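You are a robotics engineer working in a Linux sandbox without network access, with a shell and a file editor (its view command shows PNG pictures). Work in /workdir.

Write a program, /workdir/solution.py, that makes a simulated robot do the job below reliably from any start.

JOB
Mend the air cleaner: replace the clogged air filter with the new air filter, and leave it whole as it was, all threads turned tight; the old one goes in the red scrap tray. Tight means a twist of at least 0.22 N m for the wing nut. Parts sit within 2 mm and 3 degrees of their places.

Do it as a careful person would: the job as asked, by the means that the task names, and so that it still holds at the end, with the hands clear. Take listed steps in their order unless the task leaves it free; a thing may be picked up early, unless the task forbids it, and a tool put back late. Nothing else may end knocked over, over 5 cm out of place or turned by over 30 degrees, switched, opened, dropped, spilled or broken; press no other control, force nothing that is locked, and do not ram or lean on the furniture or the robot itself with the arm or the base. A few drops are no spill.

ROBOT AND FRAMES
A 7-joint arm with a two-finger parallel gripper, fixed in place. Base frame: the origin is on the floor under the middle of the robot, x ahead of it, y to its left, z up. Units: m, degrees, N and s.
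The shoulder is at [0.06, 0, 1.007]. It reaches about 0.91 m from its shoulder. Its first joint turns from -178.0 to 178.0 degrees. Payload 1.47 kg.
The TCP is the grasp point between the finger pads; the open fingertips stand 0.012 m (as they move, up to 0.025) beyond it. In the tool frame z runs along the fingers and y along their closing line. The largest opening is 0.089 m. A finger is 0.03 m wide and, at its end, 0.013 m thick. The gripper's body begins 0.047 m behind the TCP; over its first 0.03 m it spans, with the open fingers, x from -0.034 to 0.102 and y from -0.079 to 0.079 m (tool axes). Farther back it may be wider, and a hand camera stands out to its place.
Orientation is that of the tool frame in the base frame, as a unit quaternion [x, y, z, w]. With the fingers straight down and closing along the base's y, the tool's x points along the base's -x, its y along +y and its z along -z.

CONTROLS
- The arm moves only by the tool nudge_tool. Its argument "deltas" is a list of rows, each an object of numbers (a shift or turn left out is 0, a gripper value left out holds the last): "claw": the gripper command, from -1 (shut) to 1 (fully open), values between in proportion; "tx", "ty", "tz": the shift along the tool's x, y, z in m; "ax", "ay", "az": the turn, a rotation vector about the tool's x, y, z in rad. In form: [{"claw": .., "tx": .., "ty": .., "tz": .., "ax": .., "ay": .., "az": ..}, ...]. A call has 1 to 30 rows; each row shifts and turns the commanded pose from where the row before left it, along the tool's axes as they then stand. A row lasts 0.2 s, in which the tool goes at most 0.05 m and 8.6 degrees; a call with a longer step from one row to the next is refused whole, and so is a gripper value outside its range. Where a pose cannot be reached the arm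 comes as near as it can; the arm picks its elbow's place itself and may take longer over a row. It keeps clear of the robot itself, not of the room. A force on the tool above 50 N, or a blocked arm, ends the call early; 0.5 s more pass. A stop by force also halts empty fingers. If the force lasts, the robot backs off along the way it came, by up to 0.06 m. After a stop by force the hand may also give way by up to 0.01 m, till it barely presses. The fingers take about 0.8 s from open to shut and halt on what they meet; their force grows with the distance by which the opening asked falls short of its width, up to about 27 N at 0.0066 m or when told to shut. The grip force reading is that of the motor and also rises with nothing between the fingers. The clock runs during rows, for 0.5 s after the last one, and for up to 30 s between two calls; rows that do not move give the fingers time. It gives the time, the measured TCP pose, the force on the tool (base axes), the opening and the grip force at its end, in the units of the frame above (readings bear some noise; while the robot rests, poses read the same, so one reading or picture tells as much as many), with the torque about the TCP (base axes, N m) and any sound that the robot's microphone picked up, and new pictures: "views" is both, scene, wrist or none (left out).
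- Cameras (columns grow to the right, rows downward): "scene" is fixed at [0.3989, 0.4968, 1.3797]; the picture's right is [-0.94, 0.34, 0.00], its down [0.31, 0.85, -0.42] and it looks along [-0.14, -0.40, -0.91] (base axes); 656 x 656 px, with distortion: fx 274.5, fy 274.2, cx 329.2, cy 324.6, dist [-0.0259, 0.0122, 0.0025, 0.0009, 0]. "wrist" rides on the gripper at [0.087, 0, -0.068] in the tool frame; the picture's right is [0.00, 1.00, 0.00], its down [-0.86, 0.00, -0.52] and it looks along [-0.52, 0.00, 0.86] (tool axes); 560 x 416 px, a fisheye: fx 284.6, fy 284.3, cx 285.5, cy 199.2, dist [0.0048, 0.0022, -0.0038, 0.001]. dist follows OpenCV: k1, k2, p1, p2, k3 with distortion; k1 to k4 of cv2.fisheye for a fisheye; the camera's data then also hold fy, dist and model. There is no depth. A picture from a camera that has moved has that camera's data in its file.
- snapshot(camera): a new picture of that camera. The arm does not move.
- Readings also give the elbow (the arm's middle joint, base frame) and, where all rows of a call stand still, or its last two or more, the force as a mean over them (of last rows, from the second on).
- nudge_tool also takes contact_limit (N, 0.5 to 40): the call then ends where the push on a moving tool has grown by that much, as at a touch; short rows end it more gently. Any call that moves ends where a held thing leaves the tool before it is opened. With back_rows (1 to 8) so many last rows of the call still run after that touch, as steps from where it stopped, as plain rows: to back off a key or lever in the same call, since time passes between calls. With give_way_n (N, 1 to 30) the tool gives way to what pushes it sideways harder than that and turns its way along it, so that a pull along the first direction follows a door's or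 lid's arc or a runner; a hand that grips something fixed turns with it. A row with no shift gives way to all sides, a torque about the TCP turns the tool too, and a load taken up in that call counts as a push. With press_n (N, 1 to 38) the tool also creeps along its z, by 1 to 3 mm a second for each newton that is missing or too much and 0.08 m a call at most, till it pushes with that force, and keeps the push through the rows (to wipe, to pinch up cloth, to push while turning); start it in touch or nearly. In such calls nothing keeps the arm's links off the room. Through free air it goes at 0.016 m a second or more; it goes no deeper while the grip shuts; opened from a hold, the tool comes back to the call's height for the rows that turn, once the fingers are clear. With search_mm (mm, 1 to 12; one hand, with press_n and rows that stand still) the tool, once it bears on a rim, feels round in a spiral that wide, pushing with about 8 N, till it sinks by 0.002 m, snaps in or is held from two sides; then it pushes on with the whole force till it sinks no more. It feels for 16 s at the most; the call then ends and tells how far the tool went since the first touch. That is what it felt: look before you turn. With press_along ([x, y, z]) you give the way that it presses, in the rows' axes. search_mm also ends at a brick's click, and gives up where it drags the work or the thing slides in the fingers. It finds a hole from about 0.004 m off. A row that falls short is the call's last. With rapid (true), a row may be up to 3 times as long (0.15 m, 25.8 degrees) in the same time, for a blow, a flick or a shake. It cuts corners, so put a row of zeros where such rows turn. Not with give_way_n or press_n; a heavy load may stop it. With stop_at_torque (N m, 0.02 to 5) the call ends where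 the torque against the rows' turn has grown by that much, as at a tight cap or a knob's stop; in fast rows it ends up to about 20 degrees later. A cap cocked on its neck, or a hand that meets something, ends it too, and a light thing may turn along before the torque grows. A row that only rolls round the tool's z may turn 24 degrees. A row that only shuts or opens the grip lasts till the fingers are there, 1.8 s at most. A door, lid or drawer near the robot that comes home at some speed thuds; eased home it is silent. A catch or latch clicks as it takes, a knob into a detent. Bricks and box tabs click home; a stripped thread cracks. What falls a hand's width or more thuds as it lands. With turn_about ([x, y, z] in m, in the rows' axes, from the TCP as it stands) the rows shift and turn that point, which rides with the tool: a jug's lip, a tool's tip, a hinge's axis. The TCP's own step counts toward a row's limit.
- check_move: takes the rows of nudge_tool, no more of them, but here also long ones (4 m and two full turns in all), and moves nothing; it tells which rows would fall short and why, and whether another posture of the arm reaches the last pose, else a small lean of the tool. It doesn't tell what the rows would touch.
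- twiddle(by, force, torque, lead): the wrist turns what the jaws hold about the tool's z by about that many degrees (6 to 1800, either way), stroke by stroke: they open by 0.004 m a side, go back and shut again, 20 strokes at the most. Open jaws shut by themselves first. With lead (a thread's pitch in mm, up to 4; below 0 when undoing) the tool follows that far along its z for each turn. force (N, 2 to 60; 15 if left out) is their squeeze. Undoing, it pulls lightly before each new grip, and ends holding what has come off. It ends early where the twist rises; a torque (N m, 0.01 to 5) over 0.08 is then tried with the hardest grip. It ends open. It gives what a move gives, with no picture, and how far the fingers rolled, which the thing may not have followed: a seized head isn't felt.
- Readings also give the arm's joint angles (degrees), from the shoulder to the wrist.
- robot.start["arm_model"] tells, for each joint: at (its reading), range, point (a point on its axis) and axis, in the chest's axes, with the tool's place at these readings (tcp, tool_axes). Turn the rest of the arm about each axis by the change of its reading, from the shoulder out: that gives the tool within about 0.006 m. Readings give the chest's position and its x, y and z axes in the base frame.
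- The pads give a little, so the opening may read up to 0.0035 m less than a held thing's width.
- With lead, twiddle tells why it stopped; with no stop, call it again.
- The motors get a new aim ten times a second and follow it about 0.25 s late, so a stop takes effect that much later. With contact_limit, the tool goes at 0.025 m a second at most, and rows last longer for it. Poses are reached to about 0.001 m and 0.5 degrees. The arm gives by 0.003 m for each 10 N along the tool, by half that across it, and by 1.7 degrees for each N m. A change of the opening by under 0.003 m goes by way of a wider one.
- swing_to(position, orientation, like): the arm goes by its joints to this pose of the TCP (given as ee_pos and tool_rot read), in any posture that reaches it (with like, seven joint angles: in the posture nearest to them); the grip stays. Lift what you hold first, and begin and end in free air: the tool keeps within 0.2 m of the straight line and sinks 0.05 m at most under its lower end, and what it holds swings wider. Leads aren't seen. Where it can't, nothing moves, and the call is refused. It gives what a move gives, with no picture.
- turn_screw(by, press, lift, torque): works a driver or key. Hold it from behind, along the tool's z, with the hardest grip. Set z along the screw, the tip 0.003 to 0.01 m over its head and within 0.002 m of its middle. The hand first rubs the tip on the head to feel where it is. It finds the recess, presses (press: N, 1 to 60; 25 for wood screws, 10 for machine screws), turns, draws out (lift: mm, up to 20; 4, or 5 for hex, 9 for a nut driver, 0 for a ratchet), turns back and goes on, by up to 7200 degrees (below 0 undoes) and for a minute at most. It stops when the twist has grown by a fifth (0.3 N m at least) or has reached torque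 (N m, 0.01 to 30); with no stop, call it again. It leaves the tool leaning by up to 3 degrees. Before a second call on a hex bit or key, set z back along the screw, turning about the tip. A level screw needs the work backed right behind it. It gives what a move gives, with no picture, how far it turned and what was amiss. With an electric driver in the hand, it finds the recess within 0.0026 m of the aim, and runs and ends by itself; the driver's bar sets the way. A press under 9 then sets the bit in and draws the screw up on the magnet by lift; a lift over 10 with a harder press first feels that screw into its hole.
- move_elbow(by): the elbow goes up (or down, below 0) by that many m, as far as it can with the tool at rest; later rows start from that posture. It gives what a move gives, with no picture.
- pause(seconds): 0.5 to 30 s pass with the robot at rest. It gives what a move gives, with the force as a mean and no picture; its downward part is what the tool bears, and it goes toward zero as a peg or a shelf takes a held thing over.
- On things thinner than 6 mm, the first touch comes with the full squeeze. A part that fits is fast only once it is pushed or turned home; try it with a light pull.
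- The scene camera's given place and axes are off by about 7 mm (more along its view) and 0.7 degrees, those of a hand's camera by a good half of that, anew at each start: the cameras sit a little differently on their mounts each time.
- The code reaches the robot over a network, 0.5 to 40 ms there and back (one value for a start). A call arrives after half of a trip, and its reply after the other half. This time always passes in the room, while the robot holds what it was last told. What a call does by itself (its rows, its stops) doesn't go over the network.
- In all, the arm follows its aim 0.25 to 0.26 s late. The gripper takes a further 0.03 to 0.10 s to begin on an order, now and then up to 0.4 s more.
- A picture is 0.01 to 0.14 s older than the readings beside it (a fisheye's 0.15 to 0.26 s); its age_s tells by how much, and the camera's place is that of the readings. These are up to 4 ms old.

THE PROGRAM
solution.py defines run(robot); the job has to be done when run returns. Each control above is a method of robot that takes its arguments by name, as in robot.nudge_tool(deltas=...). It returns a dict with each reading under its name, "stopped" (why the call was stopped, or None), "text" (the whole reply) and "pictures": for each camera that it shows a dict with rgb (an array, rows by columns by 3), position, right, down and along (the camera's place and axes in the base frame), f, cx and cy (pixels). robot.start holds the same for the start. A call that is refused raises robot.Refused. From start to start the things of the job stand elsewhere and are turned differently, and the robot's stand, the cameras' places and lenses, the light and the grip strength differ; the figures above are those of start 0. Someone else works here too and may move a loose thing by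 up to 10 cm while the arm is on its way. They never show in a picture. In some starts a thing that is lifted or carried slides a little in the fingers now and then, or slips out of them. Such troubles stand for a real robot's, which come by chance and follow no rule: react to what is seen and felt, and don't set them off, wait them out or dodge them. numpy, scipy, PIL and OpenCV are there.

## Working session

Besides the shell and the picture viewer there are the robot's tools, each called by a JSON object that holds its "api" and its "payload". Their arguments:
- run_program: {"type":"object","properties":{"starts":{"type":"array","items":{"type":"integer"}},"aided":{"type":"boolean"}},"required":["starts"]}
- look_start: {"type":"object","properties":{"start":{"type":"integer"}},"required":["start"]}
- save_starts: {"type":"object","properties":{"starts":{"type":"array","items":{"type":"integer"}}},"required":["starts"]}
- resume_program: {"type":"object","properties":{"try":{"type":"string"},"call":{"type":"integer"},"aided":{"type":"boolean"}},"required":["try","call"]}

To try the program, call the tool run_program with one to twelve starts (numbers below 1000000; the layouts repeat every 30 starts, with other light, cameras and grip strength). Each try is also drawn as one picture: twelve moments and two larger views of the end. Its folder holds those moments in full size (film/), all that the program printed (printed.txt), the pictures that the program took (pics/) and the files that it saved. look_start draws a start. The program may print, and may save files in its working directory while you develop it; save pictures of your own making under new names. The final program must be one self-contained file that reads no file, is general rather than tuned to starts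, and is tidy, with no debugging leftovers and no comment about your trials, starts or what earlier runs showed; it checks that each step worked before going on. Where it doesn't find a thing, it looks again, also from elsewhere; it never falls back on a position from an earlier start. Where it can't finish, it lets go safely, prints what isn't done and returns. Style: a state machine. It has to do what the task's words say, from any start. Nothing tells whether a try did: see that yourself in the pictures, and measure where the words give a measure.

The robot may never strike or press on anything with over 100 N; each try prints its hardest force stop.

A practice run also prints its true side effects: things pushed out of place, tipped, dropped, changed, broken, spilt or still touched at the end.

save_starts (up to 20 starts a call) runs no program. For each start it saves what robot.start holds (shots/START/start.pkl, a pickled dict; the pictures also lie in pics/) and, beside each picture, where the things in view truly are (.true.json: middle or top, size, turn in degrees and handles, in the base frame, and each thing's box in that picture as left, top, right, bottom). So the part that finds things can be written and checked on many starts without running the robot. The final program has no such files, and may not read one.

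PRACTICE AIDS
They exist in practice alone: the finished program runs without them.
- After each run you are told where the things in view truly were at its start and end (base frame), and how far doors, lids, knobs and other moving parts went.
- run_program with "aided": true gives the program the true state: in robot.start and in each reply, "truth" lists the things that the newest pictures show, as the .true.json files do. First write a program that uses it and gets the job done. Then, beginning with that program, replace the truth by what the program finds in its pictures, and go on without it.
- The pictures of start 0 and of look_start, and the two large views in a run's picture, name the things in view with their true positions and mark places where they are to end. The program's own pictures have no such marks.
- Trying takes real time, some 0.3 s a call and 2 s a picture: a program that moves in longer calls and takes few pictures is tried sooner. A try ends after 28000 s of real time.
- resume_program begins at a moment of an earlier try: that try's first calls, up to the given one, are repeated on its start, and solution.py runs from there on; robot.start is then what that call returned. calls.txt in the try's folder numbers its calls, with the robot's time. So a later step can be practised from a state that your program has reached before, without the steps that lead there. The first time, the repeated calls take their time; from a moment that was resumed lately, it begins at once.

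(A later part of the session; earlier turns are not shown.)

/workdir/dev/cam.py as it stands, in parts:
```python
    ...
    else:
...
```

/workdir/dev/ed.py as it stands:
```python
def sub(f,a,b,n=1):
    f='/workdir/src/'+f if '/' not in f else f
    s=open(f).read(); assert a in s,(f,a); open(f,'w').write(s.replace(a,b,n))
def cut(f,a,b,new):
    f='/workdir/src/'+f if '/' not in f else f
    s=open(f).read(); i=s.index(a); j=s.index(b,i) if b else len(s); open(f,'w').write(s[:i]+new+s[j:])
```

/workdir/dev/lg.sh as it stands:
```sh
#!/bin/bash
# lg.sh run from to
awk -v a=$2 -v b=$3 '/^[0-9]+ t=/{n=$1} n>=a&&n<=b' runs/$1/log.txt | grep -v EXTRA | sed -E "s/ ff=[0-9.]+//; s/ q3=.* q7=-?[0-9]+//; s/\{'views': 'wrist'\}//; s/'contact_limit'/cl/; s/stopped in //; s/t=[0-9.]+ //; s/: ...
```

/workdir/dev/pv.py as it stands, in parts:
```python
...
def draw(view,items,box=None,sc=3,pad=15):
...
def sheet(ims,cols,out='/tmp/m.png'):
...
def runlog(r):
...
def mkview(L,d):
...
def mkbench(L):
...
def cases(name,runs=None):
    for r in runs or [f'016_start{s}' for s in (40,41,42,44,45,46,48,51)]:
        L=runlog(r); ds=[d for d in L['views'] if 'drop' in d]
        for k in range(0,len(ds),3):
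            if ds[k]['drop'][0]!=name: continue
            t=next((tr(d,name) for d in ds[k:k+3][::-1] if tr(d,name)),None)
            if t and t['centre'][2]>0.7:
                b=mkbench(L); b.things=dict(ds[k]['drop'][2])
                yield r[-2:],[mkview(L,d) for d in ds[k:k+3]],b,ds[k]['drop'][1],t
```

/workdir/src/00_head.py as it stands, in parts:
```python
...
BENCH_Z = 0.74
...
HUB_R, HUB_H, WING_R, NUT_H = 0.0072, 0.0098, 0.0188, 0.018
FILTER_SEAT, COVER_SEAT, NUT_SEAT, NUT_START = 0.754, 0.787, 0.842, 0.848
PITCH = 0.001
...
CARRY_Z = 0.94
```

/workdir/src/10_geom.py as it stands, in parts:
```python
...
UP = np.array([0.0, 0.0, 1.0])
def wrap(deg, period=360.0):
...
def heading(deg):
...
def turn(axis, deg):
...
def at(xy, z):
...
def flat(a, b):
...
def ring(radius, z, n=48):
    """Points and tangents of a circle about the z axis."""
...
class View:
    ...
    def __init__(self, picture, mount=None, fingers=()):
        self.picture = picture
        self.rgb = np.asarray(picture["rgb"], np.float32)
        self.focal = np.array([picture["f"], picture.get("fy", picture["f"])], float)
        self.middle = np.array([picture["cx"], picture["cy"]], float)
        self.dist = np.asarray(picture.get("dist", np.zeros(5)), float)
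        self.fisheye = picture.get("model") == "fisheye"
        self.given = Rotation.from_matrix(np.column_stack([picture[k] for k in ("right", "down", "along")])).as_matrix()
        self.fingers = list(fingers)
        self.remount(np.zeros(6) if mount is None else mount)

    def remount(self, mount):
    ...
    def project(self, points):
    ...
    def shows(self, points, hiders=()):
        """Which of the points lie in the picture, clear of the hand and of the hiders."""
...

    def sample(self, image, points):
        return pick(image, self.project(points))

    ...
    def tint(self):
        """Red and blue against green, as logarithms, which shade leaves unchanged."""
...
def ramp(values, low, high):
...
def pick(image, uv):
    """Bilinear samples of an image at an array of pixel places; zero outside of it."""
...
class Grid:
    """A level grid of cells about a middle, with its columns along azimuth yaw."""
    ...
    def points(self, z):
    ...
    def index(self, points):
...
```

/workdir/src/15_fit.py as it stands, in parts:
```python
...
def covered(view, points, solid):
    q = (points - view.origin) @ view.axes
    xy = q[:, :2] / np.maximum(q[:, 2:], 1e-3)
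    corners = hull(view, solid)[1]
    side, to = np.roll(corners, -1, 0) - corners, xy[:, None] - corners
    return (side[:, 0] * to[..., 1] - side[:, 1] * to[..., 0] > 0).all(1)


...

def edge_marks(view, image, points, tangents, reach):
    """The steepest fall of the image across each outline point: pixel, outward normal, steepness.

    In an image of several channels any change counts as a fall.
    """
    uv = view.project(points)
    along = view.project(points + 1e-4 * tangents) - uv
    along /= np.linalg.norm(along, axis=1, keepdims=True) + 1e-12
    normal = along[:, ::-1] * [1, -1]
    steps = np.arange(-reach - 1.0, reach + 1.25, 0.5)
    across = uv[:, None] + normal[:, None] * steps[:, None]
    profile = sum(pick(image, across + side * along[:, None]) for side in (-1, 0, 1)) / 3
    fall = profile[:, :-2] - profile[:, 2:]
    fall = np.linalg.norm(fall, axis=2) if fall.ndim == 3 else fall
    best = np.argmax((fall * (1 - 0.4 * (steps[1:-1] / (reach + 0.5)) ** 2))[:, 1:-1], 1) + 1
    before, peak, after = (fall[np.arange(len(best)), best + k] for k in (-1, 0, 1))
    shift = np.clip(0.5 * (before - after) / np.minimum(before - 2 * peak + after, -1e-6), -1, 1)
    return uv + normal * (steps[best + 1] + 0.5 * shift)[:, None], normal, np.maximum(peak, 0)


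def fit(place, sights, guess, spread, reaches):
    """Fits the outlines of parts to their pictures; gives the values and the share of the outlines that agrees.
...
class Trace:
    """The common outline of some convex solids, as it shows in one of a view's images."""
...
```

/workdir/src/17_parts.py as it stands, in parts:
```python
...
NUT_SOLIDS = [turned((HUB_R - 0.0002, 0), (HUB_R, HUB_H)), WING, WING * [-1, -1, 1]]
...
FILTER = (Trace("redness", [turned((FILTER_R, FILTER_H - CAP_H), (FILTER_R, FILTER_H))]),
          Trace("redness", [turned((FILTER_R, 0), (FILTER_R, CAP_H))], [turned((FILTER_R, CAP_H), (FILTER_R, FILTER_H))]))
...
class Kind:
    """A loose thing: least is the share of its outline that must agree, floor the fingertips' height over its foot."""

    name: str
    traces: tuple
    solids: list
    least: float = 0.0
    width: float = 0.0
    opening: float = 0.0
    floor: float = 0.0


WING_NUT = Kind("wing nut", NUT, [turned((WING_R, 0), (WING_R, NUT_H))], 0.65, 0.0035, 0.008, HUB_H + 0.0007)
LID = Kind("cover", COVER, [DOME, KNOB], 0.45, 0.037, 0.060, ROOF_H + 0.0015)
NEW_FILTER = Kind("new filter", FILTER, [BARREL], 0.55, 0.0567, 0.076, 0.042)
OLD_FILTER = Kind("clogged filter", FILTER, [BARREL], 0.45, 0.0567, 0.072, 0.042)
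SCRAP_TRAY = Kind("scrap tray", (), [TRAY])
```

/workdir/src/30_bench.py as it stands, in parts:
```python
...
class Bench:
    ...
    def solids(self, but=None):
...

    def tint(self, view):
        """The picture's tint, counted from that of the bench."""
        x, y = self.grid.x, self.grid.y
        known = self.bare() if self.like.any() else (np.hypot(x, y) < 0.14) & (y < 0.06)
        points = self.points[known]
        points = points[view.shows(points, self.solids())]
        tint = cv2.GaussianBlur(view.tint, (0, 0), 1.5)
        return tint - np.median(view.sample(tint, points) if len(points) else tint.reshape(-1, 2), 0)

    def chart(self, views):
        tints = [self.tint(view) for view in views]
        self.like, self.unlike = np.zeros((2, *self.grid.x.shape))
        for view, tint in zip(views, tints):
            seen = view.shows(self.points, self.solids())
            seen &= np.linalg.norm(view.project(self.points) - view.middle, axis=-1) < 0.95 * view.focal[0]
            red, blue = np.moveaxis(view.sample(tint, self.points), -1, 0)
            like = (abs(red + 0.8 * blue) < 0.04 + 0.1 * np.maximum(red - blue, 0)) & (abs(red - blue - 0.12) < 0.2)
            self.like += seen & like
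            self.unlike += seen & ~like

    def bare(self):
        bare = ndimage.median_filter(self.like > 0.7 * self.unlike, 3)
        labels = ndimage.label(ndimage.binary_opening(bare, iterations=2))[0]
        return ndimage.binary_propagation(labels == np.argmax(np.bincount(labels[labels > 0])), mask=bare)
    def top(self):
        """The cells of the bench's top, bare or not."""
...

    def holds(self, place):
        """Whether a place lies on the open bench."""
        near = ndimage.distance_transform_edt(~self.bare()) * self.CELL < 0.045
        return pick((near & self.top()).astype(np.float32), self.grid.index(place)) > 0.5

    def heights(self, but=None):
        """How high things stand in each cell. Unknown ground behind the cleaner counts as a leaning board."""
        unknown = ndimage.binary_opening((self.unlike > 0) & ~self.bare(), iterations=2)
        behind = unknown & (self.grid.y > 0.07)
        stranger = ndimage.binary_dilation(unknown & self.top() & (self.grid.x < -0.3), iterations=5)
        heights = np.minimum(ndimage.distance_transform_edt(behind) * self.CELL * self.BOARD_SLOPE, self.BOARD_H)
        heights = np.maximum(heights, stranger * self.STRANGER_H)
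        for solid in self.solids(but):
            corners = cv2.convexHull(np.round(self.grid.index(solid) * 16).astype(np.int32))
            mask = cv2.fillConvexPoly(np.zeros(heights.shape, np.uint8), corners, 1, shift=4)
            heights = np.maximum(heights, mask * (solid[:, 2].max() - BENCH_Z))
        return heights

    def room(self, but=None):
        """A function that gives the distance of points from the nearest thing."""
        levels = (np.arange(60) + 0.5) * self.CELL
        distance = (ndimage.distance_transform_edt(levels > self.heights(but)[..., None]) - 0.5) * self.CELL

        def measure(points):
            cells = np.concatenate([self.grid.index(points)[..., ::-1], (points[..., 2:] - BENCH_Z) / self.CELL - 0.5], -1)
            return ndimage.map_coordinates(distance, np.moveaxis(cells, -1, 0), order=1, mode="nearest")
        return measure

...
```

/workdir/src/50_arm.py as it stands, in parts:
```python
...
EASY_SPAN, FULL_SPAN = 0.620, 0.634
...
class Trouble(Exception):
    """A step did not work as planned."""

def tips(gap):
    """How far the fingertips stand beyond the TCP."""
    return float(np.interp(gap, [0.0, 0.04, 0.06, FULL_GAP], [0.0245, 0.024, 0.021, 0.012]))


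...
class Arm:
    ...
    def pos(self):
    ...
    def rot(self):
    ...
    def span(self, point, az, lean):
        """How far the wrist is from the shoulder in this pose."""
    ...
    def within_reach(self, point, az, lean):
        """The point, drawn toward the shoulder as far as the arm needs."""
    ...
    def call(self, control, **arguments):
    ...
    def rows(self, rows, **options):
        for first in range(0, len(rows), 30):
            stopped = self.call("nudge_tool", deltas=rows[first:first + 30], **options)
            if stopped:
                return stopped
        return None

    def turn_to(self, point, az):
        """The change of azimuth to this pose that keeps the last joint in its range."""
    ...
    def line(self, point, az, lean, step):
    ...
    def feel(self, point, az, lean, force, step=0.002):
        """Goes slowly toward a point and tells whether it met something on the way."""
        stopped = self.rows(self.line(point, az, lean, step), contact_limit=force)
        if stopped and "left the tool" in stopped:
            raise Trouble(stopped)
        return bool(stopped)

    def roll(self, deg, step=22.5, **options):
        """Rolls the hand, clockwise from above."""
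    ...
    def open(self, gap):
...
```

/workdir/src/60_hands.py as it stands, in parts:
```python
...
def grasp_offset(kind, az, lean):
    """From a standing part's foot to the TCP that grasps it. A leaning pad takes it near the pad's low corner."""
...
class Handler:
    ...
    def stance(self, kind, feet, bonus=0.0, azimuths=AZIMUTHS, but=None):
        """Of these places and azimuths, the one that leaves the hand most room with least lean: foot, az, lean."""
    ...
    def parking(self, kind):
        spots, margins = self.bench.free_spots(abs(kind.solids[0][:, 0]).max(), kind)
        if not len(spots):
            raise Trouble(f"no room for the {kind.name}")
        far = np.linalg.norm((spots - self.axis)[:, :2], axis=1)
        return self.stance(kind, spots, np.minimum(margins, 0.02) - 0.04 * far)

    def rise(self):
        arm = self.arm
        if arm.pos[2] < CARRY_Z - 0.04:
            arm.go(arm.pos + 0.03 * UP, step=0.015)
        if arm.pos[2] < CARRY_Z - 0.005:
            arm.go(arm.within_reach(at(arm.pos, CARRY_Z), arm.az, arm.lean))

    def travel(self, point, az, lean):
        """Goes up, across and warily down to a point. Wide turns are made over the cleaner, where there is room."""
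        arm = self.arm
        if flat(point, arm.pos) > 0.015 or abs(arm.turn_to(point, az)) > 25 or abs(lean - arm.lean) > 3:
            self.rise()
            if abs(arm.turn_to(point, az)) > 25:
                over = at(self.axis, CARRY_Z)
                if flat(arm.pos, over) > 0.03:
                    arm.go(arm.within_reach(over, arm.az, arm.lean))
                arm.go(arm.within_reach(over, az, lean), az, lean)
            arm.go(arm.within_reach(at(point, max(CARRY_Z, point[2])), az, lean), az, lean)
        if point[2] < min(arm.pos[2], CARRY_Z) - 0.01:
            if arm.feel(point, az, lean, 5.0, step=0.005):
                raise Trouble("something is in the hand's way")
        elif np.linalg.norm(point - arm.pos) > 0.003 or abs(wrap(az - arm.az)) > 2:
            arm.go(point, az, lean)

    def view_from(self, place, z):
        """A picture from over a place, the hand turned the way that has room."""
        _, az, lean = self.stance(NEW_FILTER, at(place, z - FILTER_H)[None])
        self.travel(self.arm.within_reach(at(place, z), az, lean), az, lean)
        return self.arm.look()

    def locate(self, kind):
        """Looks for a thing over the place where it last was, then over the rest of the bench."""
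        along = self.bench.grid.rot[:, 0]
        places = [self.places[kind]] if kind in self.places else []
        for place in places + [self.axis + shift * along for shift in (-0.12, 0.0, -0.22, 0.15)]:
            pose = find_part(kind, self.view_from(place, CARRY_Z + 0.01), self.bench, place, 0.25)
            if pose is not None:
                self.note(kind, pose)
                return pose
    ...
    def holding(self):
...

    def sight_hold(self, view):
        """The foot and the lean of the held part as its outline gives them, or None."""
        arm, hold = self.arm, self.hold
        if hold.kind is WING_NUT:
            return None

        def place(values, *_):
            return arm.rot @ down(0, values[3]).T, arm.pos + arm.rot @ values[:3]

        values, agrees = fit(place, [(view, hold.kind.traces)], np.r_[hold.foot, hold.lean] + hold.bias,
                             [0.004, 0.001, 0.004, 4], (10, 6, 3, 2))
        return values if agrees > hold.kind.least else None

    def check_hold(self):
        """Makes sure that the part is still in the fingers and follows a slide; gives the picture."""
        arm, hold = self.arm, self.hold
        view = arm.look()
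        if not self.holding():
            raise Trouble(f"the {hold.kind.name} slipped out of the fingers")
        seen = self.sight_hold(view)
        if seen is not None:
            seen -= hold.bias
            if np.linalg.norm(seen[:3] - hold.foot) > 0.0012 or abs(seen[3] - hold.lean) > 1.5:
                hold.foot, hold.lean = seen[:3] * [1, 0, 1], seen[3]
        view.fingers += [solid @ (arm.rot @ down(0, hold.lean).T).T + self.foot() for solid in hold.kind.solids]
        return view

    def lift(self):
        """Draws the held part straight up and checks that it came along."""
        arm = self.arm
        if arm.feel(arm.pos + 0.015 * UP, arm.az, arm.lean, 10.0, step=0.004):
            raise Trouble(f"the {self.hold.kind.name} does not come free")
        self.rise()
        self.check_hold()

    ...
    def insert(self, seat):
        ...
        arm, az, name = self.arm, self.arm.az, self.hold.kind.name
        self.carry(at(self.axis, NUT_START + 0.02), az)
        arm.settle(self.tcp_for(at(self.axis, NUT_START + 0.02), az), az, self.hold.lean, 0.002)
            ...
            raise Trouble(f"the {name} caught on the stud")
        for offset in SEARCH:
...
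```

View /tmp/m.png

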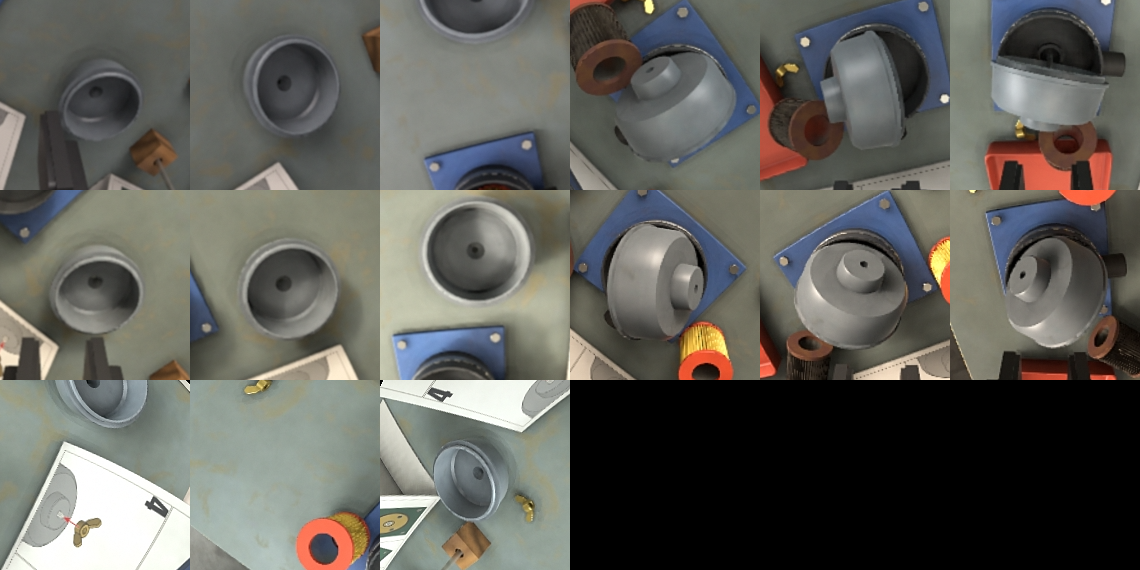

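```bash
cd /workdir && cp -r src src_v1 && cat > /tmp/e.py <<'E'
exec(open('/workdir/dev/ed.py').read())
# --- hands: guarded rise, turning place, loss handling
cut('60_hands.py','    def rise(self):','    def view_from(','''    def rise(self):
        """Goes up to the height for carrying, warily until the fingers are clear of what is around them."""
        arm = self.arm
        clear = max(arm.pos[2] + 0.025, STUD_TOP + 0.03 if flat(arm.pos, self.axis) < 0.04 else 0.0)
        if clear < CARRY_Z - 0.015 and arm.feel(at(arm.pos, clear), arm.az, arm.lean, 12.0, step=0.005):
            raise Trouble("the hand is held back")
        if arm.pos[2] < CARRY_Z - 0.005:
            self.go(at(arm.pos, CARRY_Z), arm.az, arm.lean)

    def go(self, point, az, lean):
        self.keep()
        self.arm.go(self.arm.within_reach(point, az, lean), az, lean)

    def turning_place(self, point):
        """Where there is room for a wide turn on the way to a point: over the cleaner, or with a part, over the bench."""
        far = max(self.arm.pos, point, key=lambda end: flat(end, self.axis)) if self.hold else self.axis
        back = self.bench.grid.rot[:, 1]
        return at(far - back * max((far - self.axis) @ back, 0.0), CARRY_Z)

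    def travel(self, point, az, lean):
        """Goes up, across and warily down to a point."""
        arm = self.arm
        if flat(point, arm.pos) > 0.015 or abs(arm.turn_to(point, az)) > 25 or abs(lean - arm.lean) > 3:
            self.rise()
            if abs(arm.turn_to(point, az)) > 25:
                place = self.turning_place(point)
                if flat(arm.pos, place) > 0.03:
                    self.go(place, arm.az, arm.lean)
                self.go(place, az, lean)
            self.go(at(point, max(CARRY_Z, point[2])), az, lean)
        self.keep()
        if point[2] < min(arm.pos[2], CARRY_Z) - 0.01:
            if arm.feel(point, az, lean, 5.0, step=0.005):
                raise Trouble("something is in the hand's way")
        elif np.linalg.norm(point - arm.pos) > 0.003 or abs(wrap(az - arm.az)) > 2:
            arm.go(point, az, lean)

''')
sub('60_hands.py','''    def sight_hold(self, view):''','''    def keep(self):
        if self.hold and not self.holding():
            raise Slip(f"the {self.hold.kind.name} slipped out of the fingers")

    def sight_hold(self, view):''')
sub('60_hands.py','''        if not self.holding():
            raise Trouble(f"the {hold.kind.name} slipped out of the fingers")
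        seen = self.sight_hold(view)''','''        self.keep()
        seen = self.sight_hold(view)''')
sub('60_hands.py','''        if arm.feel(arm.pos + 0.015 * UP, arm.az, arm.lean, 10.0, step=0.004):
            raise Trouble(f"the {self.hold.kind.name} does not come free")
        self.rise()''','''        self.rise()''')
sub('60_hands.py','''        """Draws the held part straight up and checks that it came along."""
        arm = self.arm
''','''        """Draws the held part straight up and checks that it came along."""
''')
sub('60_hands.py','''        if not len(spots):
            raise Trouble(f"no room for the {kind.name}")
        far = np.linalg.norm((spots - self.axis)[:, :2], axis=1)
        return self.stance(kind, spots, np.minimum(margins, 0.02) - 0.04 * far)''','''        if not len(spots):
            raise Trouble(f"no room for the {kind.name}")
        far = np.linalg.norm((spots - self.axis)[:, :2], axis=1)
        strain = np.maximum(self.arm.span(spots + grasp_offset(kind, 0, 0), 0, 0) - EASY_SPAN + 0.015, 0)
        return self.stance(kind, spots, np.minimum(margins, 0.02) - 0.04 * far - (3.0 if kind is WING_NUT else 0.2) * strain)''')
sub('50_arm.py','''def tips(gap):''','''class Slip(Trouble):
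    """A held part has left the fingers."""


def tips(gap):''')
sub('50_arm.py','''            stopped = self.call("nudge_tool", deltas=rows[first:first + 30], **options)
            if stopped:''','''            stopped = self.call("nudge_tool", deltas=rows[first:first + 30], **options)
            if stopped and "left the tool" in stopped:
                raise Slip("a part slipped out of the fingers")
            if stopped:''')
sub('50_arm.py','''        stopped = self.rows(self.line(point, az, lean, step), contact_limit=force)
        if stopped and "left the tool" in stopped:
            raise Trouble(stopped)
        return bool(stopped)''','''        return bool(self.rows(self.line(point, az, lean, step), contact_limit=force))''')
sub('00_head.py','NUT_SEAT, NUT_START = 0.754, 0.787, 0.842, 0.848','NUT_SEAT, STUD_TOP = 0.754, 0.787, 0.842, 0.848')
E
python3 /tmp/e.py && sed -i 's/NUT_START/STUD_TOP/g' src/*.py && grep -rh "left the tool" runs/01[345]*/log.txt | sed -E 's/.*STOP/STOP/' | sort | uniq -c | head -5; grep -rh "left the tool" runs/01[345]*/log.txt | cut -c1-200 | sed 's/ ff=.*STOP/ /' | cut -c1-150; cat runs/015_start33/printed.txt
```

```text
      1 STOP stopped in row 22: the held thing left the tool; the commanded pose is now the measured on 
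      2 STOP stopped in row 2: the held thing left the tool; the commanded pose is now the measured one 
      1 STOP stopped in row 8: the held thing left the tool; the commanded pose is now the measured one HEARD thud
      2 STOP stopped in row 9: the held thing left the tool; the commanded pose is now the measured one HEARD thud
117 t=212.3 park_nut/park/set_down/travel/feel 28 {'contact_limit': 5.0} p=[451.3 544.4 905.0] az=0.1 L=-0.2 gap=0.0  stopped in row 9: the held thing
221 t=392.9 fit_cover/pick/lift/rise/go 5  p=[409.1 691.3 872.2] az=60.2 L=20.5 gap=0.0  stopped in row 2: the held thing left the tool; the commanded
196 t=337.8 scrap_old/carry/travel/go 9  p=[45.5 611.6 940.4] az=90.6 L=0.1 gap=0.0  stopped in row 8: the held thing left the tool; the commanded pos
220 t=397.0 fit_cover/insert/carry/travel/go 12  p=[569.0 345.3 940.8] az=120.3 L=0.2 gap=0.3  stopped in row 9: the held thing left the tool; the c
240 t=433.8 fit_cover/pick/lift/rise/go 5  p=[631.7 239.3 823.1] az=30.4 L=0.1 gap=0.2  stopped in row 2: the held thing left the tool; the commanded 
155 t=265.1 remove_cover/park/set_down/travel/feel 22 {'contact_limit': 5.0} p=[847.5 102.0 842.3] az=0.0 L=26.3 gap=0.2  stopped in row 22: the held 
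scrap_old: stopped in row 4: the force on the tool passed its limit at 50 N (the readings are from after the stop); the commanded pose is now the measured one
scrap_old: stopped in row 8: the held thing left the tool; the commanded pose is now the measured one
fit_filter: the new filter is not in sight
fit_filter: the new filter is not in sight
fit_filter: the new filter is not in sight
fit_filter: the new filter is not in sight
Not done: stopped at the step 'fit_filter'.
```

```bash
cd /workdir && grep -n "50 N" runs/015_start33/log.txt | cut -c1-60; n=$(grep "50 N" runs/015_start33/log.txt | head -1 | cut -d' ' -f1); dev/lg.sh 015_start33 $((n-5)) $((n+9)) 130; grep TRUE runs/015_start33/log.txt | grep "new air" | head; cat > /tmp/t.py <<'E'
exec(open('/workdir/dev/pv.py').read())
L=runlog('015_start33'); d=L['views'][0]; print(d['truth'][:2])
E
python3 /tmp/t.py | cut -c1-700
```

```text
221:177 t=304.8 scrap_old/lift/rise/go 5  p=[230.4 615.4 863
172 grasp/settle 3  p=[230.9 615.6 817.7] az=90.1 L=0.2 gap=71.7 F=[-0.0 -0.1 -0.1]  
173 grasp/shut 3  p=[230.0 615.4 817.8] az=90.1 L=0.2 gap=56.7 F=[0.1 -0.0 0.2]  
174 grasp/look 1  p=[230.0 615.4 817.8] az=90.1 L=0.2 gap=56.7 F=[-0.4 0.2 0.0]  
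   HELD clogged air filter [-0.5 0.0 28.8] yaw -180.0 tilt 0
   fit grasp/sight_hold [-0.0016, 0.0005, 0.0631, 0.1875] 0.7
175 lift/feel 4 {cl: 10.0} p=[229.0 615.1 832.6] az=90.1 L=0.2 gap=56.7 F=[-0.3 -0.5 -0.9]  
176 lift/rise/go 5  p=[230.1 615.5 862.5] az=90.1 L=0.2 gap=5.5 F=[0.5 0.2 0.1]  
177 lift/rise/go 5  p=[230.4 615.4 863.2] az=90.2 L=-0.7 gap=5.5 F=[0.6 3.8 -3.2] STOP row 4
178 open 2  p=[230.4 615.4 863.2] az=90.2 L=-0.7 gap=20.5 F=[0.1 -0.1 -0.2]  
179 rise/go 5  p=[230.6 614.8 895.0] az=90.2 L=-1.2 gap=20.5 F=[0.0 0.1 0.0]  
180 rise/go 4  p=[229.5 615.2 939.7] az=90.2 L=-1.2 gap=20.5 F=[-0.1 -0.3 0.4]  
181 on_cleaner/view_from/travel/go 5  p=[231.1 614.5 938.9] az=75.2 L=0.0 gap=20.5 F=[-0.1 -0.2 0.0]  
182 on_cleaner/view_from/look 1  p=[231.1 614.5 939.0] az=75.2 L=0.1 gap=20.5 F=[0.0 0.1 0.3]  
   TRUE clogged air filter [230 615 789] yaw 179.0 tilt 0
   fit scrap_old/on_cleaner [0.2302, 0.6143, 0.7526] 1.0
   fit scrap_old/on_cleaner [0.2302, 0.6146, 0.7531] 1.0
   fit scrap_old/on_cleaner [0.2303, 0.615, 0.7539] 1.0
183 grasp/travel/feel 17 {cl: 5.0} p=[231.8 614.6 857.9] az=89.8 L=0.0 gap=20.5 F=[0.2 0.1 -0.5]  
184 grasp/open 2  p=[231.7 614.6 858.1] az=89.8 L=0.0 gap=71.4 F=[-0.1 0.0 0.1]  
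185 grasp/settle/go 3  p=[230.8 615.1 846.2] az=89.8 L=0.0 gap=71.4 F=[0.2 0.1 -0.2]  
186 grasp/feel 8 {cl: 3.0} p=[230.7 614.5 816.4] az=89.8 L=-0.2 gap=71.4 F=[0.2 -0.6 0.1]  
   TRUE new air filter [373 597 775] yaw 151.0 tilt 0
   TRUE new air filter [34 615 779] yaw -164.0 tilt 0
[{'name': 'new air filter', 'centre': [0.373, 0.597, 0.775], 'size': [0.057, 0.057, 0.07], 'yaw': 151.0, 'tilt': 0, 'foot_top_z': [0.74, 0.81]}, {'name': 'air cleaner cover', 'centre': [0.23, 0.615, 0.814], 'size': [0.104, 0.104, 0.055], 'yaw': 180.0, 'tilt': 0, 'foot_top_z': [0.787, 0.842]}]
```

```bash
cd /workdir && cat /tmp/t18.py; cat /tmp/t14.py; cat /tmp/t16.py | head -40
```

```text
exec(open('/workdir/dev/pv.py').read())
ims=[]
for s,vs,b,p,t in cases('clogged air filter'):
    v=vs[1]; rel=b.tint(v); u=v.project(np.array(t['centre'])).astype(int)
    g=np.log(cv2.GaussianBlur(v.rgb[...,1],(0,0),1.5)+8); pts=b.points[b.bare()]; pts=pts[v.shows(pts,b.solids())]; g=g-np.median(v.sample(g,pts))
    cue=ramp(rel[...,0],0.08,0.16)*ramp(-rel[...,0],-0.8,-0.65)*ramp(rel[...,1],-0.45,-0.3)*ramp(-g,0.15,0.4)
    x0,y0=np.clip(u-[140,100],0,[280,216]); ims.append(np.vstack([v.rgb[y0:y0+200,x0:x0+280,::-1].astype(np.uint8),cv2.cvtColor((cue[y0:y0+200,x0:x0+280]*255).astype(np.uint8),8)]))
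sheet(ims,3)
exec(open('/workdir/dev/pv.py').read())
K={'nut':(WING_NUT,'wing nut'),'lid':(LID,'air cleaner cover'),'new':(NEW_FILTER,'new air filter')}
kind,name=K[sys.argv[1]]
Q=[]
_f=fit
def fit(*a):
    x,q=_f(*a); Q.append((x,q)); return x,q
for r in sys.argv[2:]:
    L=runlog(r); b=mkbench(L); out=[]; seen=set()
    for d in L['views'][1:]:
        t=tr(d,name)
        if not t or t['foot_top_z'][0]>0.741 or t['tilt']>2 or flat(t['centre'],d['pos'])>0.22 or 'check_hold' in d['where'] or 'grasp' in d['where']: continue
        key=tuple(np.round(d['pos']*100))
        if key in seen: continue
        seen.add(key)
        v=mkview(L,d); Q.clear(); p=find_part(kind,v,b,t['centre'],0.2)
        good=max([q for x,q in Q if flat(x,t['centre'])<.004],default=0); bad=max([q for x,q in Q if flat(x,t['centre'])>.004],default=0)
        out.append(f"{d['call']}:{flat(t['centre'],d['pos'])*100:.0f}cm {good:.2f}/{bad:.2f}"+(f" e{flat(p,t['centre'])*1e3:.1f}" if p is not None else ' MISS'))
    print(r[-2:],' | '.join(out))
exec(open('/workdir/dev/pv.py').read())
L=runlog('015_start33'); ims=[]
for d in L['views']:
    t=tr(d,'clogged air filter')
    if t and t['tilt']>20 and len(ims)<4:
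        if not ims: print(t)
        ims.append(draw(mkview(L,d),[],box=(0,0,560,416),sc=1))
sheet(ims,2)
```

```bash
cd /workdir && cat > /tmp/t20.py <<'E'
exec(open('/workdir/dev/pv.py').read())
import os
def rel3(b,v):
    rel=b.tint(v); g=np.log(cv2.GaussianBlur(v.rgb[...,1],(0,0),1.5)+8); pts=b.points[b.bare()]; pts=pts[v.shows(pts,b.solids())]; return np.dstack([rel,g-np.median(v.sample(g,pts))])
ims=[]
for r in sorted(glob.glob('runs/01[56]*')):
    r=r[5:]; L=runlog(r); b=mkbench(L); d=L['views'][1]; v=mkview(L,d); rel=rel3(b,v)
    pts=ring(0.033,0.827,60)[0]+at(L['cleaner'],0); c=v.sample(rel,pts)
    bp=b.points[b.bare()]; bp=bp[v.shows(bp,b.solids())]; e=v.sample(rel,bp)
    print(r[-2:],'cover',np.percentile(c,10,0).round(2),np.percentile(c,90,0).round(2),'bench b 95/99',np.percentile(e[:,1],[95,99]).round(2),'b-r',np.percentile(e[:,1]-e[:,0],[95,99]).round(2))
for s,vs,b,p,t in cases('air cleaner cover'):
    v=vs[1] if s!='48' else vs[2]; rel=rel3(b,v)
    cue=ramp(rel[...,1],0.03,0.06)*ramp(-rel[...,1],-0.35,-0.25)
    ims+= [cv2.resize(np.hstack([v.rgb[:,:,::-1].astype(np.uint8),cv2.cvtColor((cue*255).astype(np.uint8),8)]),None,fx=.5,fy=.5)]
sheet(ims,2)
E
python3 /tmp/t20.py
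```

```text
30 cover [-0.    0.08 -0.15] [0.01 0.1  0.1 ] bench b 95/99 [0.04 0.12] b-r [0.04 0.13]
31 cover [ 0.    0.08 -0.55] [0.02 0.09 0.11] bench b 95/99 [0.02 0.03] b-r [0.03 0.04]
33 cover [ 0.01  0.07 -0.39] [0.02 0.09 0.06] bench b 95/99 [0.02 0.04] b-r [0.03 0.04]
34 cover [-0.01  0.09 -0.4 ] [0.   0.1  0.06] bench b 95/99 [0.03 0.06] b-r [0.05 0.08]
35 cover [ 0.01  0.07 -0.25] [0.02 0.09 0.07] bench b 95/99 [0.02 0.04] b-r [0.03 0.04]
36 cover [0.01 0.06 0.11] [0.04 0.08 0.2 ] bench b 95/99 [0.03 0.05] b-r [0.05 0.05]
37 cover [ 0.01  0.06 -0.34] [0.02 0.09 0.12] bench b 95/99 [0.03 0.12] b-r [0.04 0.11]
38 cover [ 0.01  0.08 -0.16] [0.03 0.09 0.1 ] bench b 95/99 [0.02 0.03] b-r [0.04 0.05]
40 cover [ 0.01  0.07 -0.17] [0.02 0.09 0.12] bench b 95/99 [0.02 0.04] b-r [0.04 0.05]
41 cover [ 0.01  0.07 -0.05] [0.03 0.08 0.12] bench b 95/99 [0.03 0.05] b-r [0.04 0.05]
42 cover [ 0.    0.09 -0.38] [0.01 0.1  0.12] bench b 95/99 [0.03 0.06] b-r [0.05 0.07]
44 cover [ 0.01  0.08 -0.32] [0.02 0.09 0.14] bench b 95/99 [0.03 0.04] b-r [0.04 0.08]
45 cover [ 0.01  0.05 -0.17] [0.05 0.08 0.09] bench b 95/99 [0.02 0.04] b-r [0.03 0.04]
46 cover [ 0.01  0.08 -0.35] [0.02 0.09 0.08] bench b 95/99 [0.02 0.03] b-r [0.04 0.04]
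48 cover [ 0.01  0.06 -0.23] [0.02 0.07 0.04] bench b 95/99 [0.03 0.13] b-r [0.03 0.14]
51 cover [ 0.    0.09 -0.33] [0.01 0.09 0.08] bench b 95/99 [0.02 0.03] b-r [0.04 0.04]
```

View /tmp/m.png

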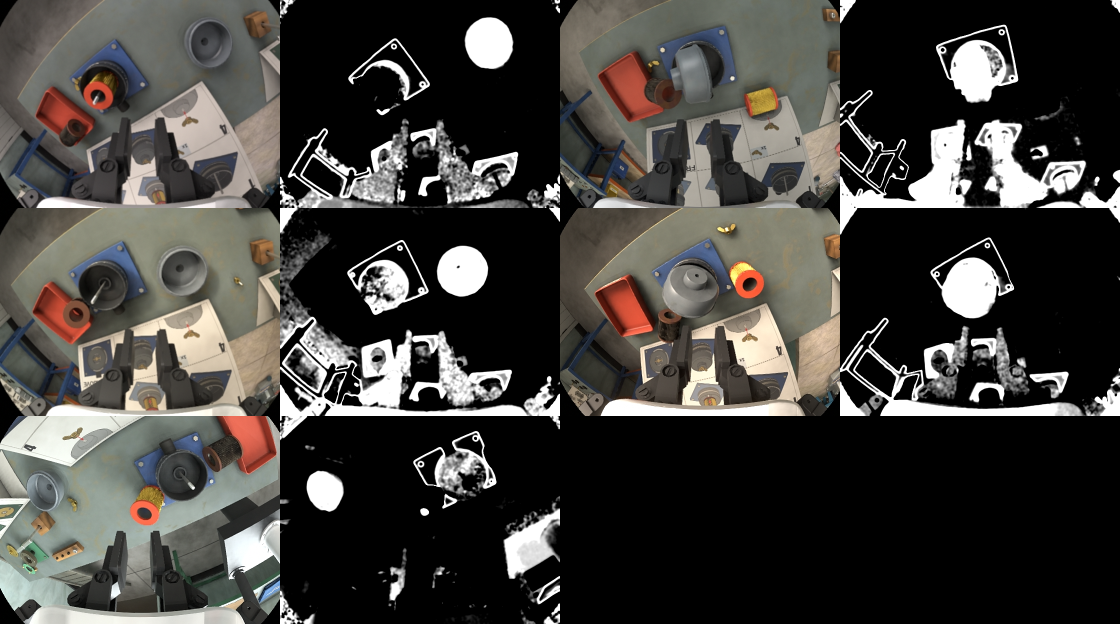

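```bash
cd /workdir && cat > /tmp/e.py <<'E'
exec(open('/workdir/dev/ed.py').read())
cut('30_bench.py','    def tint(self, view):','    def chart(','''    def tint(self, view):
        """The picture's tint and its brightness as a third channel, counted from those of the bench."""
        x, y = self.grid.x, self.grid.y
        known = self.bare() if self.like.any() else (np.hypot(x, y) < 0.14) & (y < 0.06)
        points = self.points[known]
        points = points[view.shows(points, self.solids())]
        tint = np.dstack([view.tint, np.log(view.rgb[..., 1] + 8.0)])
        usual = np.median(view.sample(tint, points) if len(points) else tint.reshape(-1, 3), 0)
        return cv2.GaussianBlur(tint, (0, 0), 1.5) - usual

    def mark(self, kind, view):
        """Gives the view an image of the pixels that have the colour of a part."""
        red, blue, light = np.moveaxis(self.tint(view), -1, 0)
        if kind is WING_NUT:
            view.marks = view.brass
        elif kind is NEW_FILTER:
            view.marks = np.maximum(view.brass, view.red) * ramp(light, -1.0, -0.6)
        elif kind is OLD_FILTER:
            view.marks = ramp(red, 0.08, 0.16) * ramp(-red, -0.8, -0.65) * ramp(blue, -0.45, -0.3) * ramp(-light, 0.15, 0.4)
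        else:
            view.marks = ramp(blue, 0.025, 0.06) * ramp(-blue, -0.3, -0.2) * ramp(-red, -0.14, -0.08) * ramp(light, -1.0, -0.7)

''')
sub('30_bench.py','red, blue = np.moveaxis(view.sample(tint, self.points), -1, 0)','red, blue, _ = np.moveaxis(view.sample(tint, self.points), -1, 0)')
cut('30_bench.py','    def holds(self, place):','    def heights(','''    def holds(self, places):
        """Whether places lie over the open bench, the cleaner or the tray."""
        own = self.bare() | (self.footprints(self.solids()) > 0)
        near = ndimage.distance_transform_edt(~own) * self.CELL < 0.045
        return pick((near & self.top()).astype(np.float32), self.grid.index(places)) > 0.5

    def footprints(self, solids):
        heights = np.zeros(self.like.shape)
        for solid in solids:
            corners = cv2.convexHull(np.round(self.grid.index(solid) * 16).astype(np.int32))
            mask = cv2.fillConvexPoly(np.zeros(heights.shape, np.uint8), corners, 1, shift=4)
            heights = np.maximum(heights, mask * (solid[:, 2].max() - BENCH_Z))
        return heights

''')
cut('30_bench.py','        heights = np.maximum(heights, stranger * self.STRANGER_H)','    def room(','''        return np.maximum.reduce([heights, stranger * self.STRANGER_H, self.footprints(self.solids(but))])

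''')
sub('10_geom.py','''        self.fingers = list(fingers)
''','''        self.fingers = list(fingers)
        self.marks = None
''')
open('/workdir/src/25_fallen.py','w').write('''

def blobs(views, bench, around, radius, count=3):
    """The places in space where the views agree best on a marked patch of about that radius."""
    grid = Grid(around, 0.35, 0.005)
    ground = grid.points(BENCH_Z)
    ground = ground[bench.holds(ground)]
    points = (ground + np.arange(0.005, 0.15, 0.005)[:, None, None] * UP).reshape(-1, 3)
    score = np.zeros(len(points))
    for view in views:
        size = view.focal[0] * radius / 0.3
        patch = cv2.GaussianBlur(view.marks, (0, 0), 0.6 * size) - cv2.GaussianBlur(view.marks, (0, 0), 1.5 * size)
        score += np.sqrt(np.maximum(view.sample(patch, points), 0))
    found = []
    for _ in range(count):
        found.append(points[np.argmax(score)])
        score[np.linalg.norm(points - found[-1], axis=1) < radius + 0.02] = 0
    return found


def attitudes(kind):
    """Turns that cover the ways in which a part can lie."""
    tilts = (0, 45, 90) if kind.traces is FILTER else (0, 45, 90, 135, 180)
    spins = (0, 45, 90, 135) if kind is WING_NUT else (0,)
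    return [turn(heading(az), tilt) @ turn(UP, spin)
            for tilt in tilts for az in (range(0, 360, 45) if tilt % 180 else (0,)) for spin in spins]


def likeness(kind, views, rot, middle):
    """How well the marks fill the part's outline in that pose and end at it."""
    total = 0.0
    for view in views:
        points, tangents = Trace("marks", kind.shape).seen(view, rot, middle - rot @ kind.middle)
        if len(points) > 8:
            uv, normal = across(view, points, tangents)
            depth = np.array([1.0, 2.0, 4.0])[:, None, None] * normal
            total += (pick(view.marks, uv - depth) - pick(view.marks, uv + depth)).sum() / (3 * max(len(points), 30))
    return total / len(views)


def find_fallen(kind, views, bench, around):
    """The turn and the foot of a part that lies anyhow near a point, or None."""
    for view in views:
        bench.mark(kind, view)
    sights = [(view, (Trace("marks", kind.shape),)) for view in views]

    def refined(rot, middle, reaches):
        def pose(values):
            return Rotation.from_rotvec(values[3:]).as_matrix() @ rot, values[:3]

        def place(values, *_):
            return pose(values)[0], values[:3] - pose(values)[0] @ kind.middle

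        return pose(fit(place, sights, [*middle, 0, 0, 0], [0.01] * 3 + [0.4] * 3, reaches)[0])

    def ranked(poses, count):
        return sorted(poses, key=lambda pose: -likeness(kind, views, *pose))[:count]

    radius = 0.01 if kind is WING_NUT else np.linalg.norm(kind.solids[0][0, :2])
    reach = 5 if kind is WING_NUT else 12
    poses = [pose for middle in blobs(views, bench, around, radius) for pose in ranked([(rot, middle) for rot in attitudes(kind)], 12)]
    poses = ranked([refined(*pose, (reach, reach / 2)) for pose in poses], 5)
    rot, middle = ranked([refined(*pose, (reach / 2, 3, 2)) for pose in poses], 1)[0]
    return rot, middle - rot @ kind.middle, likeness(kind, views, rot, middle)
''')
cut('15_fit.py','def edge_marks(','    steps = np.arange(-reach','''def across(view, points, tangents):
    """The pixels of outline points and the outward normals there."""
    uv = view.project(points)
    along = view.project(points + 1e-4 * tangents) - uv
    return uv, along[:, ::-1] * [1, -1] / (np.linalg.norm(along, axis=1, keepdims=True) + 1e-12)


def edge_marks(view, image, points, tangents, reach):
    """The steepest fall of the image across each outline point: pixel, outward normal, steepness.

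    In an image of several channels any change counts as a fall.
    """
    uv, normal = across(view, points, tangents)
    along = normal[:, ::-1] * [-1, 1]
''')
sub('15_fit.py','''    across = uv[:, None] + normal[:, None] * steps[:, None]
    profile = sum(pick(image, across + side * along[:, None]) for side in (-1, 0, 1)) / 3''','''    line = uv[:, None] + normal[:, None] * steps[:, None]
    profile = sum(pick(image, line + side * along[:, None]) for side in (-1, 0, 1)) / 3''')
sub('17_parts.py','''    floor: float = 0.0
''','''    floor: float = 0.0

    @property
    def shape(self):
        return NUT_SOLIDS if self is WING_NUT else self.solids

    @property
    def middle(self):
        return UP * np.vstack(self.solids)[:, 2].max() / 2
''')
E
python3 /tmp/e.py && cat > /tmp/t21.py <<'E'
exec(open('/workdir/dev/pv.py').read())
K={'nut':(WING_NUT,'wing nut'),'lid':(LID,'air cleaner cover'),'new':(NEW_FILTER,'new air filter'),'old':(OLD_FILTER,'clogged air filter')}
kind,name=K[sys.argv[1]]; ims=[]
for s,vs,b,p,t in cases(name,sys.argv[2:]):
    t0=time.time(); rot,foot,q=find_fallen(kind,vs,b,p); c=foot+rot@kind.middle
    print(s,'err',np.round((c-t['centre'])*1e3),'tilt',round(np.degrees(np.arccos(rot[2,2]))),t['tilt'],'like',round(q,2),f'{time.time()-t0:.0f}s',flush=True)
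    for v in vs:
        u=v.project(np.array(t['centre'])); R=45 if kind is WING_NUT else 90; x,y=np.clip(u-R,0,[560-2*R,416-2*R]).astype(int)
        ims.append(draw(v,[(Trace('marks',kind.shape).seen(v,rot,foot)[0][::2],(0,255,0))],box=(x,y,x+2*R,y+2*R),sc=90//R))
sheet(ims,6)
E
python3 /tmp/t21.py lid; python3 /tmp/t21.py old;python3 /tmp/t21.py new; python3 /tmp/t21.py nut
```

```text
40 err [ 1. -2. -3.] tilt 178 180 like 0.78 14s
41 err [ 12.  -5. -22.] tilt 144 74 like 0.4 12s
44 err [ 0. -1. -5.] tilt 179 180 like 0.85 17s
46 err [ 2.  1. -1.] tilt 68 66 like 0.63 19s
48 err [-314. -358.   97.] tilt 167 180 like 0.26 13s
40 err [1. 0. 0.] tilt 91 90 like 0.67 15s
41 err [0. 1. 2.] tilt 36 145 like 0.74 16s
44 err [ 1. -1.  2.] tilt 31 29 like 0.7 13s
45 err [-2.  1. -2.] tilt 12 167 like 0.54 16s
46 err [-0.  2. -1.] tilt 91 90 like 0.64 13s
48 err [ 1. -0.  2.] tilt 98 98 like 0.59 13s
40 err [-81. 115.  24.] tilt 38 0 like 0.28 16s
41 err [-259.  162.   30.] tilt 92 90 like 0.38 13s
45 err [-1.  0. -1.] tilt 2 2 like 0.8 14s
46 err [-138.  243.   11.] tilt 88 180 like 0.48 11s
48 err [ 0.  1. -3.] tilt 15 17 like 0.8 11s
51 err [-3.  0.  1.] tilt 3 180 like 0.72 9s
40 err [ 130. -153.   47.] tilt 101 90 like 0.41 12s
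41 err [-0.  1.  2.] tilt 92 90 like 0.81 13s
42 err [ 0.  0. -1.] tilt 32 26 like 0.63 10s
44 err [ 0.  0. -1.] tilt 2 0 like 0.8 13s
45 err [-1.  0.  2.] tilt 5 0 like 0.66 17s
46 err [ 4. -9. -2.] tilt 116 123 like 0.55 18s
48 err [-69. -42.  49.] tilt 137 90 like 0.29 14s
51 err [ 1.  2. -1.] tilt 4 0 like 0.71 12s
```

View /tmp/m.png

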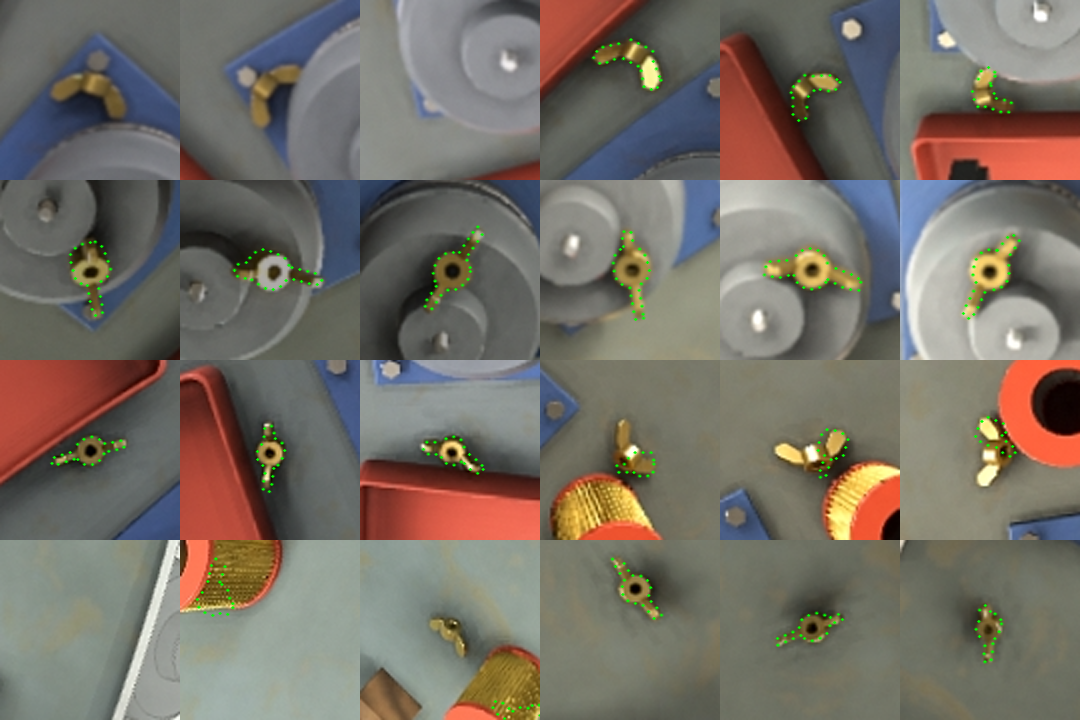

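```bash
cd /workdir && cat > /tmp/e.py <<'E'
exec(open('/workdir/dev/ed.py').read())
sub('10_geom.py','''    def sample(self, image, points):''','''    def beside(self, solids):
        """An image that is zero where the solids show, and one elsewhere."""
        image = np.ones(self.rgb.shape[:2], np.uint8)
        for solid in solids:
            uv = self.project((solid[:, None] + solid).reshape(-1, 3) / 2)
            cv2.fillConvexPoly(image, cv2.convexHull(np.round(uv).astype(np.int32)), 0)
        return cv2.erode(image, np.ones((5, 5), np.uint8))

    def sample(self, image, points):''')
sub('30_bench.py','view.marks = view.brass\n','view.marks = view.brass * view.beside(self.things.get(NEW_FILTER, []))\n')
sub('30_bench.py','np.maximum(view.brass, view.red) * ramp(light, -1.0, -0.6)','np.maximum(view.brass, view.red * view.beside(self.things[SCRAP_TRAY])) * ramp(light, -1.0, -0.6)')
sub('15_fit.py','''    side, to = np.roll(corners, -1, 0) - corners, xy[:, None] - corners
    return (side[:, 0] * to[..., 1] - side[:, 1] * to[..., 0] > 0).all(1)''','''    inward = (np.vstack([corners[1:], corners[:1]]) - corners)[:, ::-1] * [-1, 1]
    return (xy @ inward.T > (corners * inward).sum(1)).all(1)''')
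sub('/workdir/dev/pv.py',"b.things=dict(ds[k]['drop'][2])","b.things={ {x.name:x for x in (WING_NUT,LID,NEW_FILTER,OLD_FILTER,SCRAP_TRAY)}.get(n,n):s for n,s in ds[k]['drop'][2].items()}")
E
python3 /tmp/e.py; python3 -m cProfile -s cumtime /tmp/t21.py lid 016_start41 | head -32 | cut -c1-130
```

```text
41 err [ 12.  -5. -22.] tilt 144 74 like 0.4 17s
         3033622 function calls (3013557 primitive calls) in 17.812 seconds

   Ordered by: cumulative time

   ncalls  tottime  percall  cumtime  percall filename:lineno(function)
    530/1    0.034    0.000   17.814   17.814 {built-in method builtins.exec}
        1    0.001    0.001   17.814   17.814 t21.py:1(<module>)
        1    0.001    0.001   16.640   16.640 <string>:495(find_fallen)
       41    0.002    0.000   14.688    0.358 <string>:501(refined)
       41    0.016    0.000   14.685    0.358 <string>:272(fit)
       87    0.004    0.000   13.384    0.154 _util.py:684(inner)
       87    0.012    0.000   13.380    0.154 least_squares.py:266(least_squares)
       87    0.004    0.000   12.819    0.147 least_squares.py:46(call_minpack)
       87    0.157    0.002   12.381    0.142 {built-in method scipy.optimize._minpack._lmder}
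    16278    0.072    0.000   11.250    0.001 _differentiable_functions.py:413(__call__)
    16278    0.051    0.000   11.134    0.001 least_squares.py:262(__call__)
    16278    1.115    0.000   11.082    0.001 <string>:285(cost)
     2290    0.144    0.000   10.894    0.005 _numdiff.py:278(approx_derivative)
     2377    0.014    0.000   10.678    0.004 _differentiable_functions.py:739(jac)
     2377    0.024    0.000   10.589    0.004 _differentiable_functions.py:702(_update_jac)
     2203    0.052    0.000   10.551    0.005 _differentiable_functions.py:438(__call__)
     2290    0.196    0.000   10.222    0.004 _numdiff.py:663(_dense_difference)
    65276    1.260    0.000    9.988    0.000 <string>:280(misses)
    13740    0.132    0.000    9.894    0.001 _numdiff.py:871(__call__)
    49218    0.462    0.000    4.922    0.000 <string>:505(place)
    52708    3.664    0.000    3.699    0.000 <string>:84(project)
       72    0.006    0.000    2.637    0.037 __init__.py:1(<module>)
    98477    2.405    0.000    2.405    0.000 <string>:502(pose)
    49580    0.610    0.000    2.075    0.000 <string>:354(middle)
      624    0.009    0.000    2.073    0.003 <string>:312(seen)
      624    0.233    0.000    2.044    0.003 <string>:228(outline)
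```

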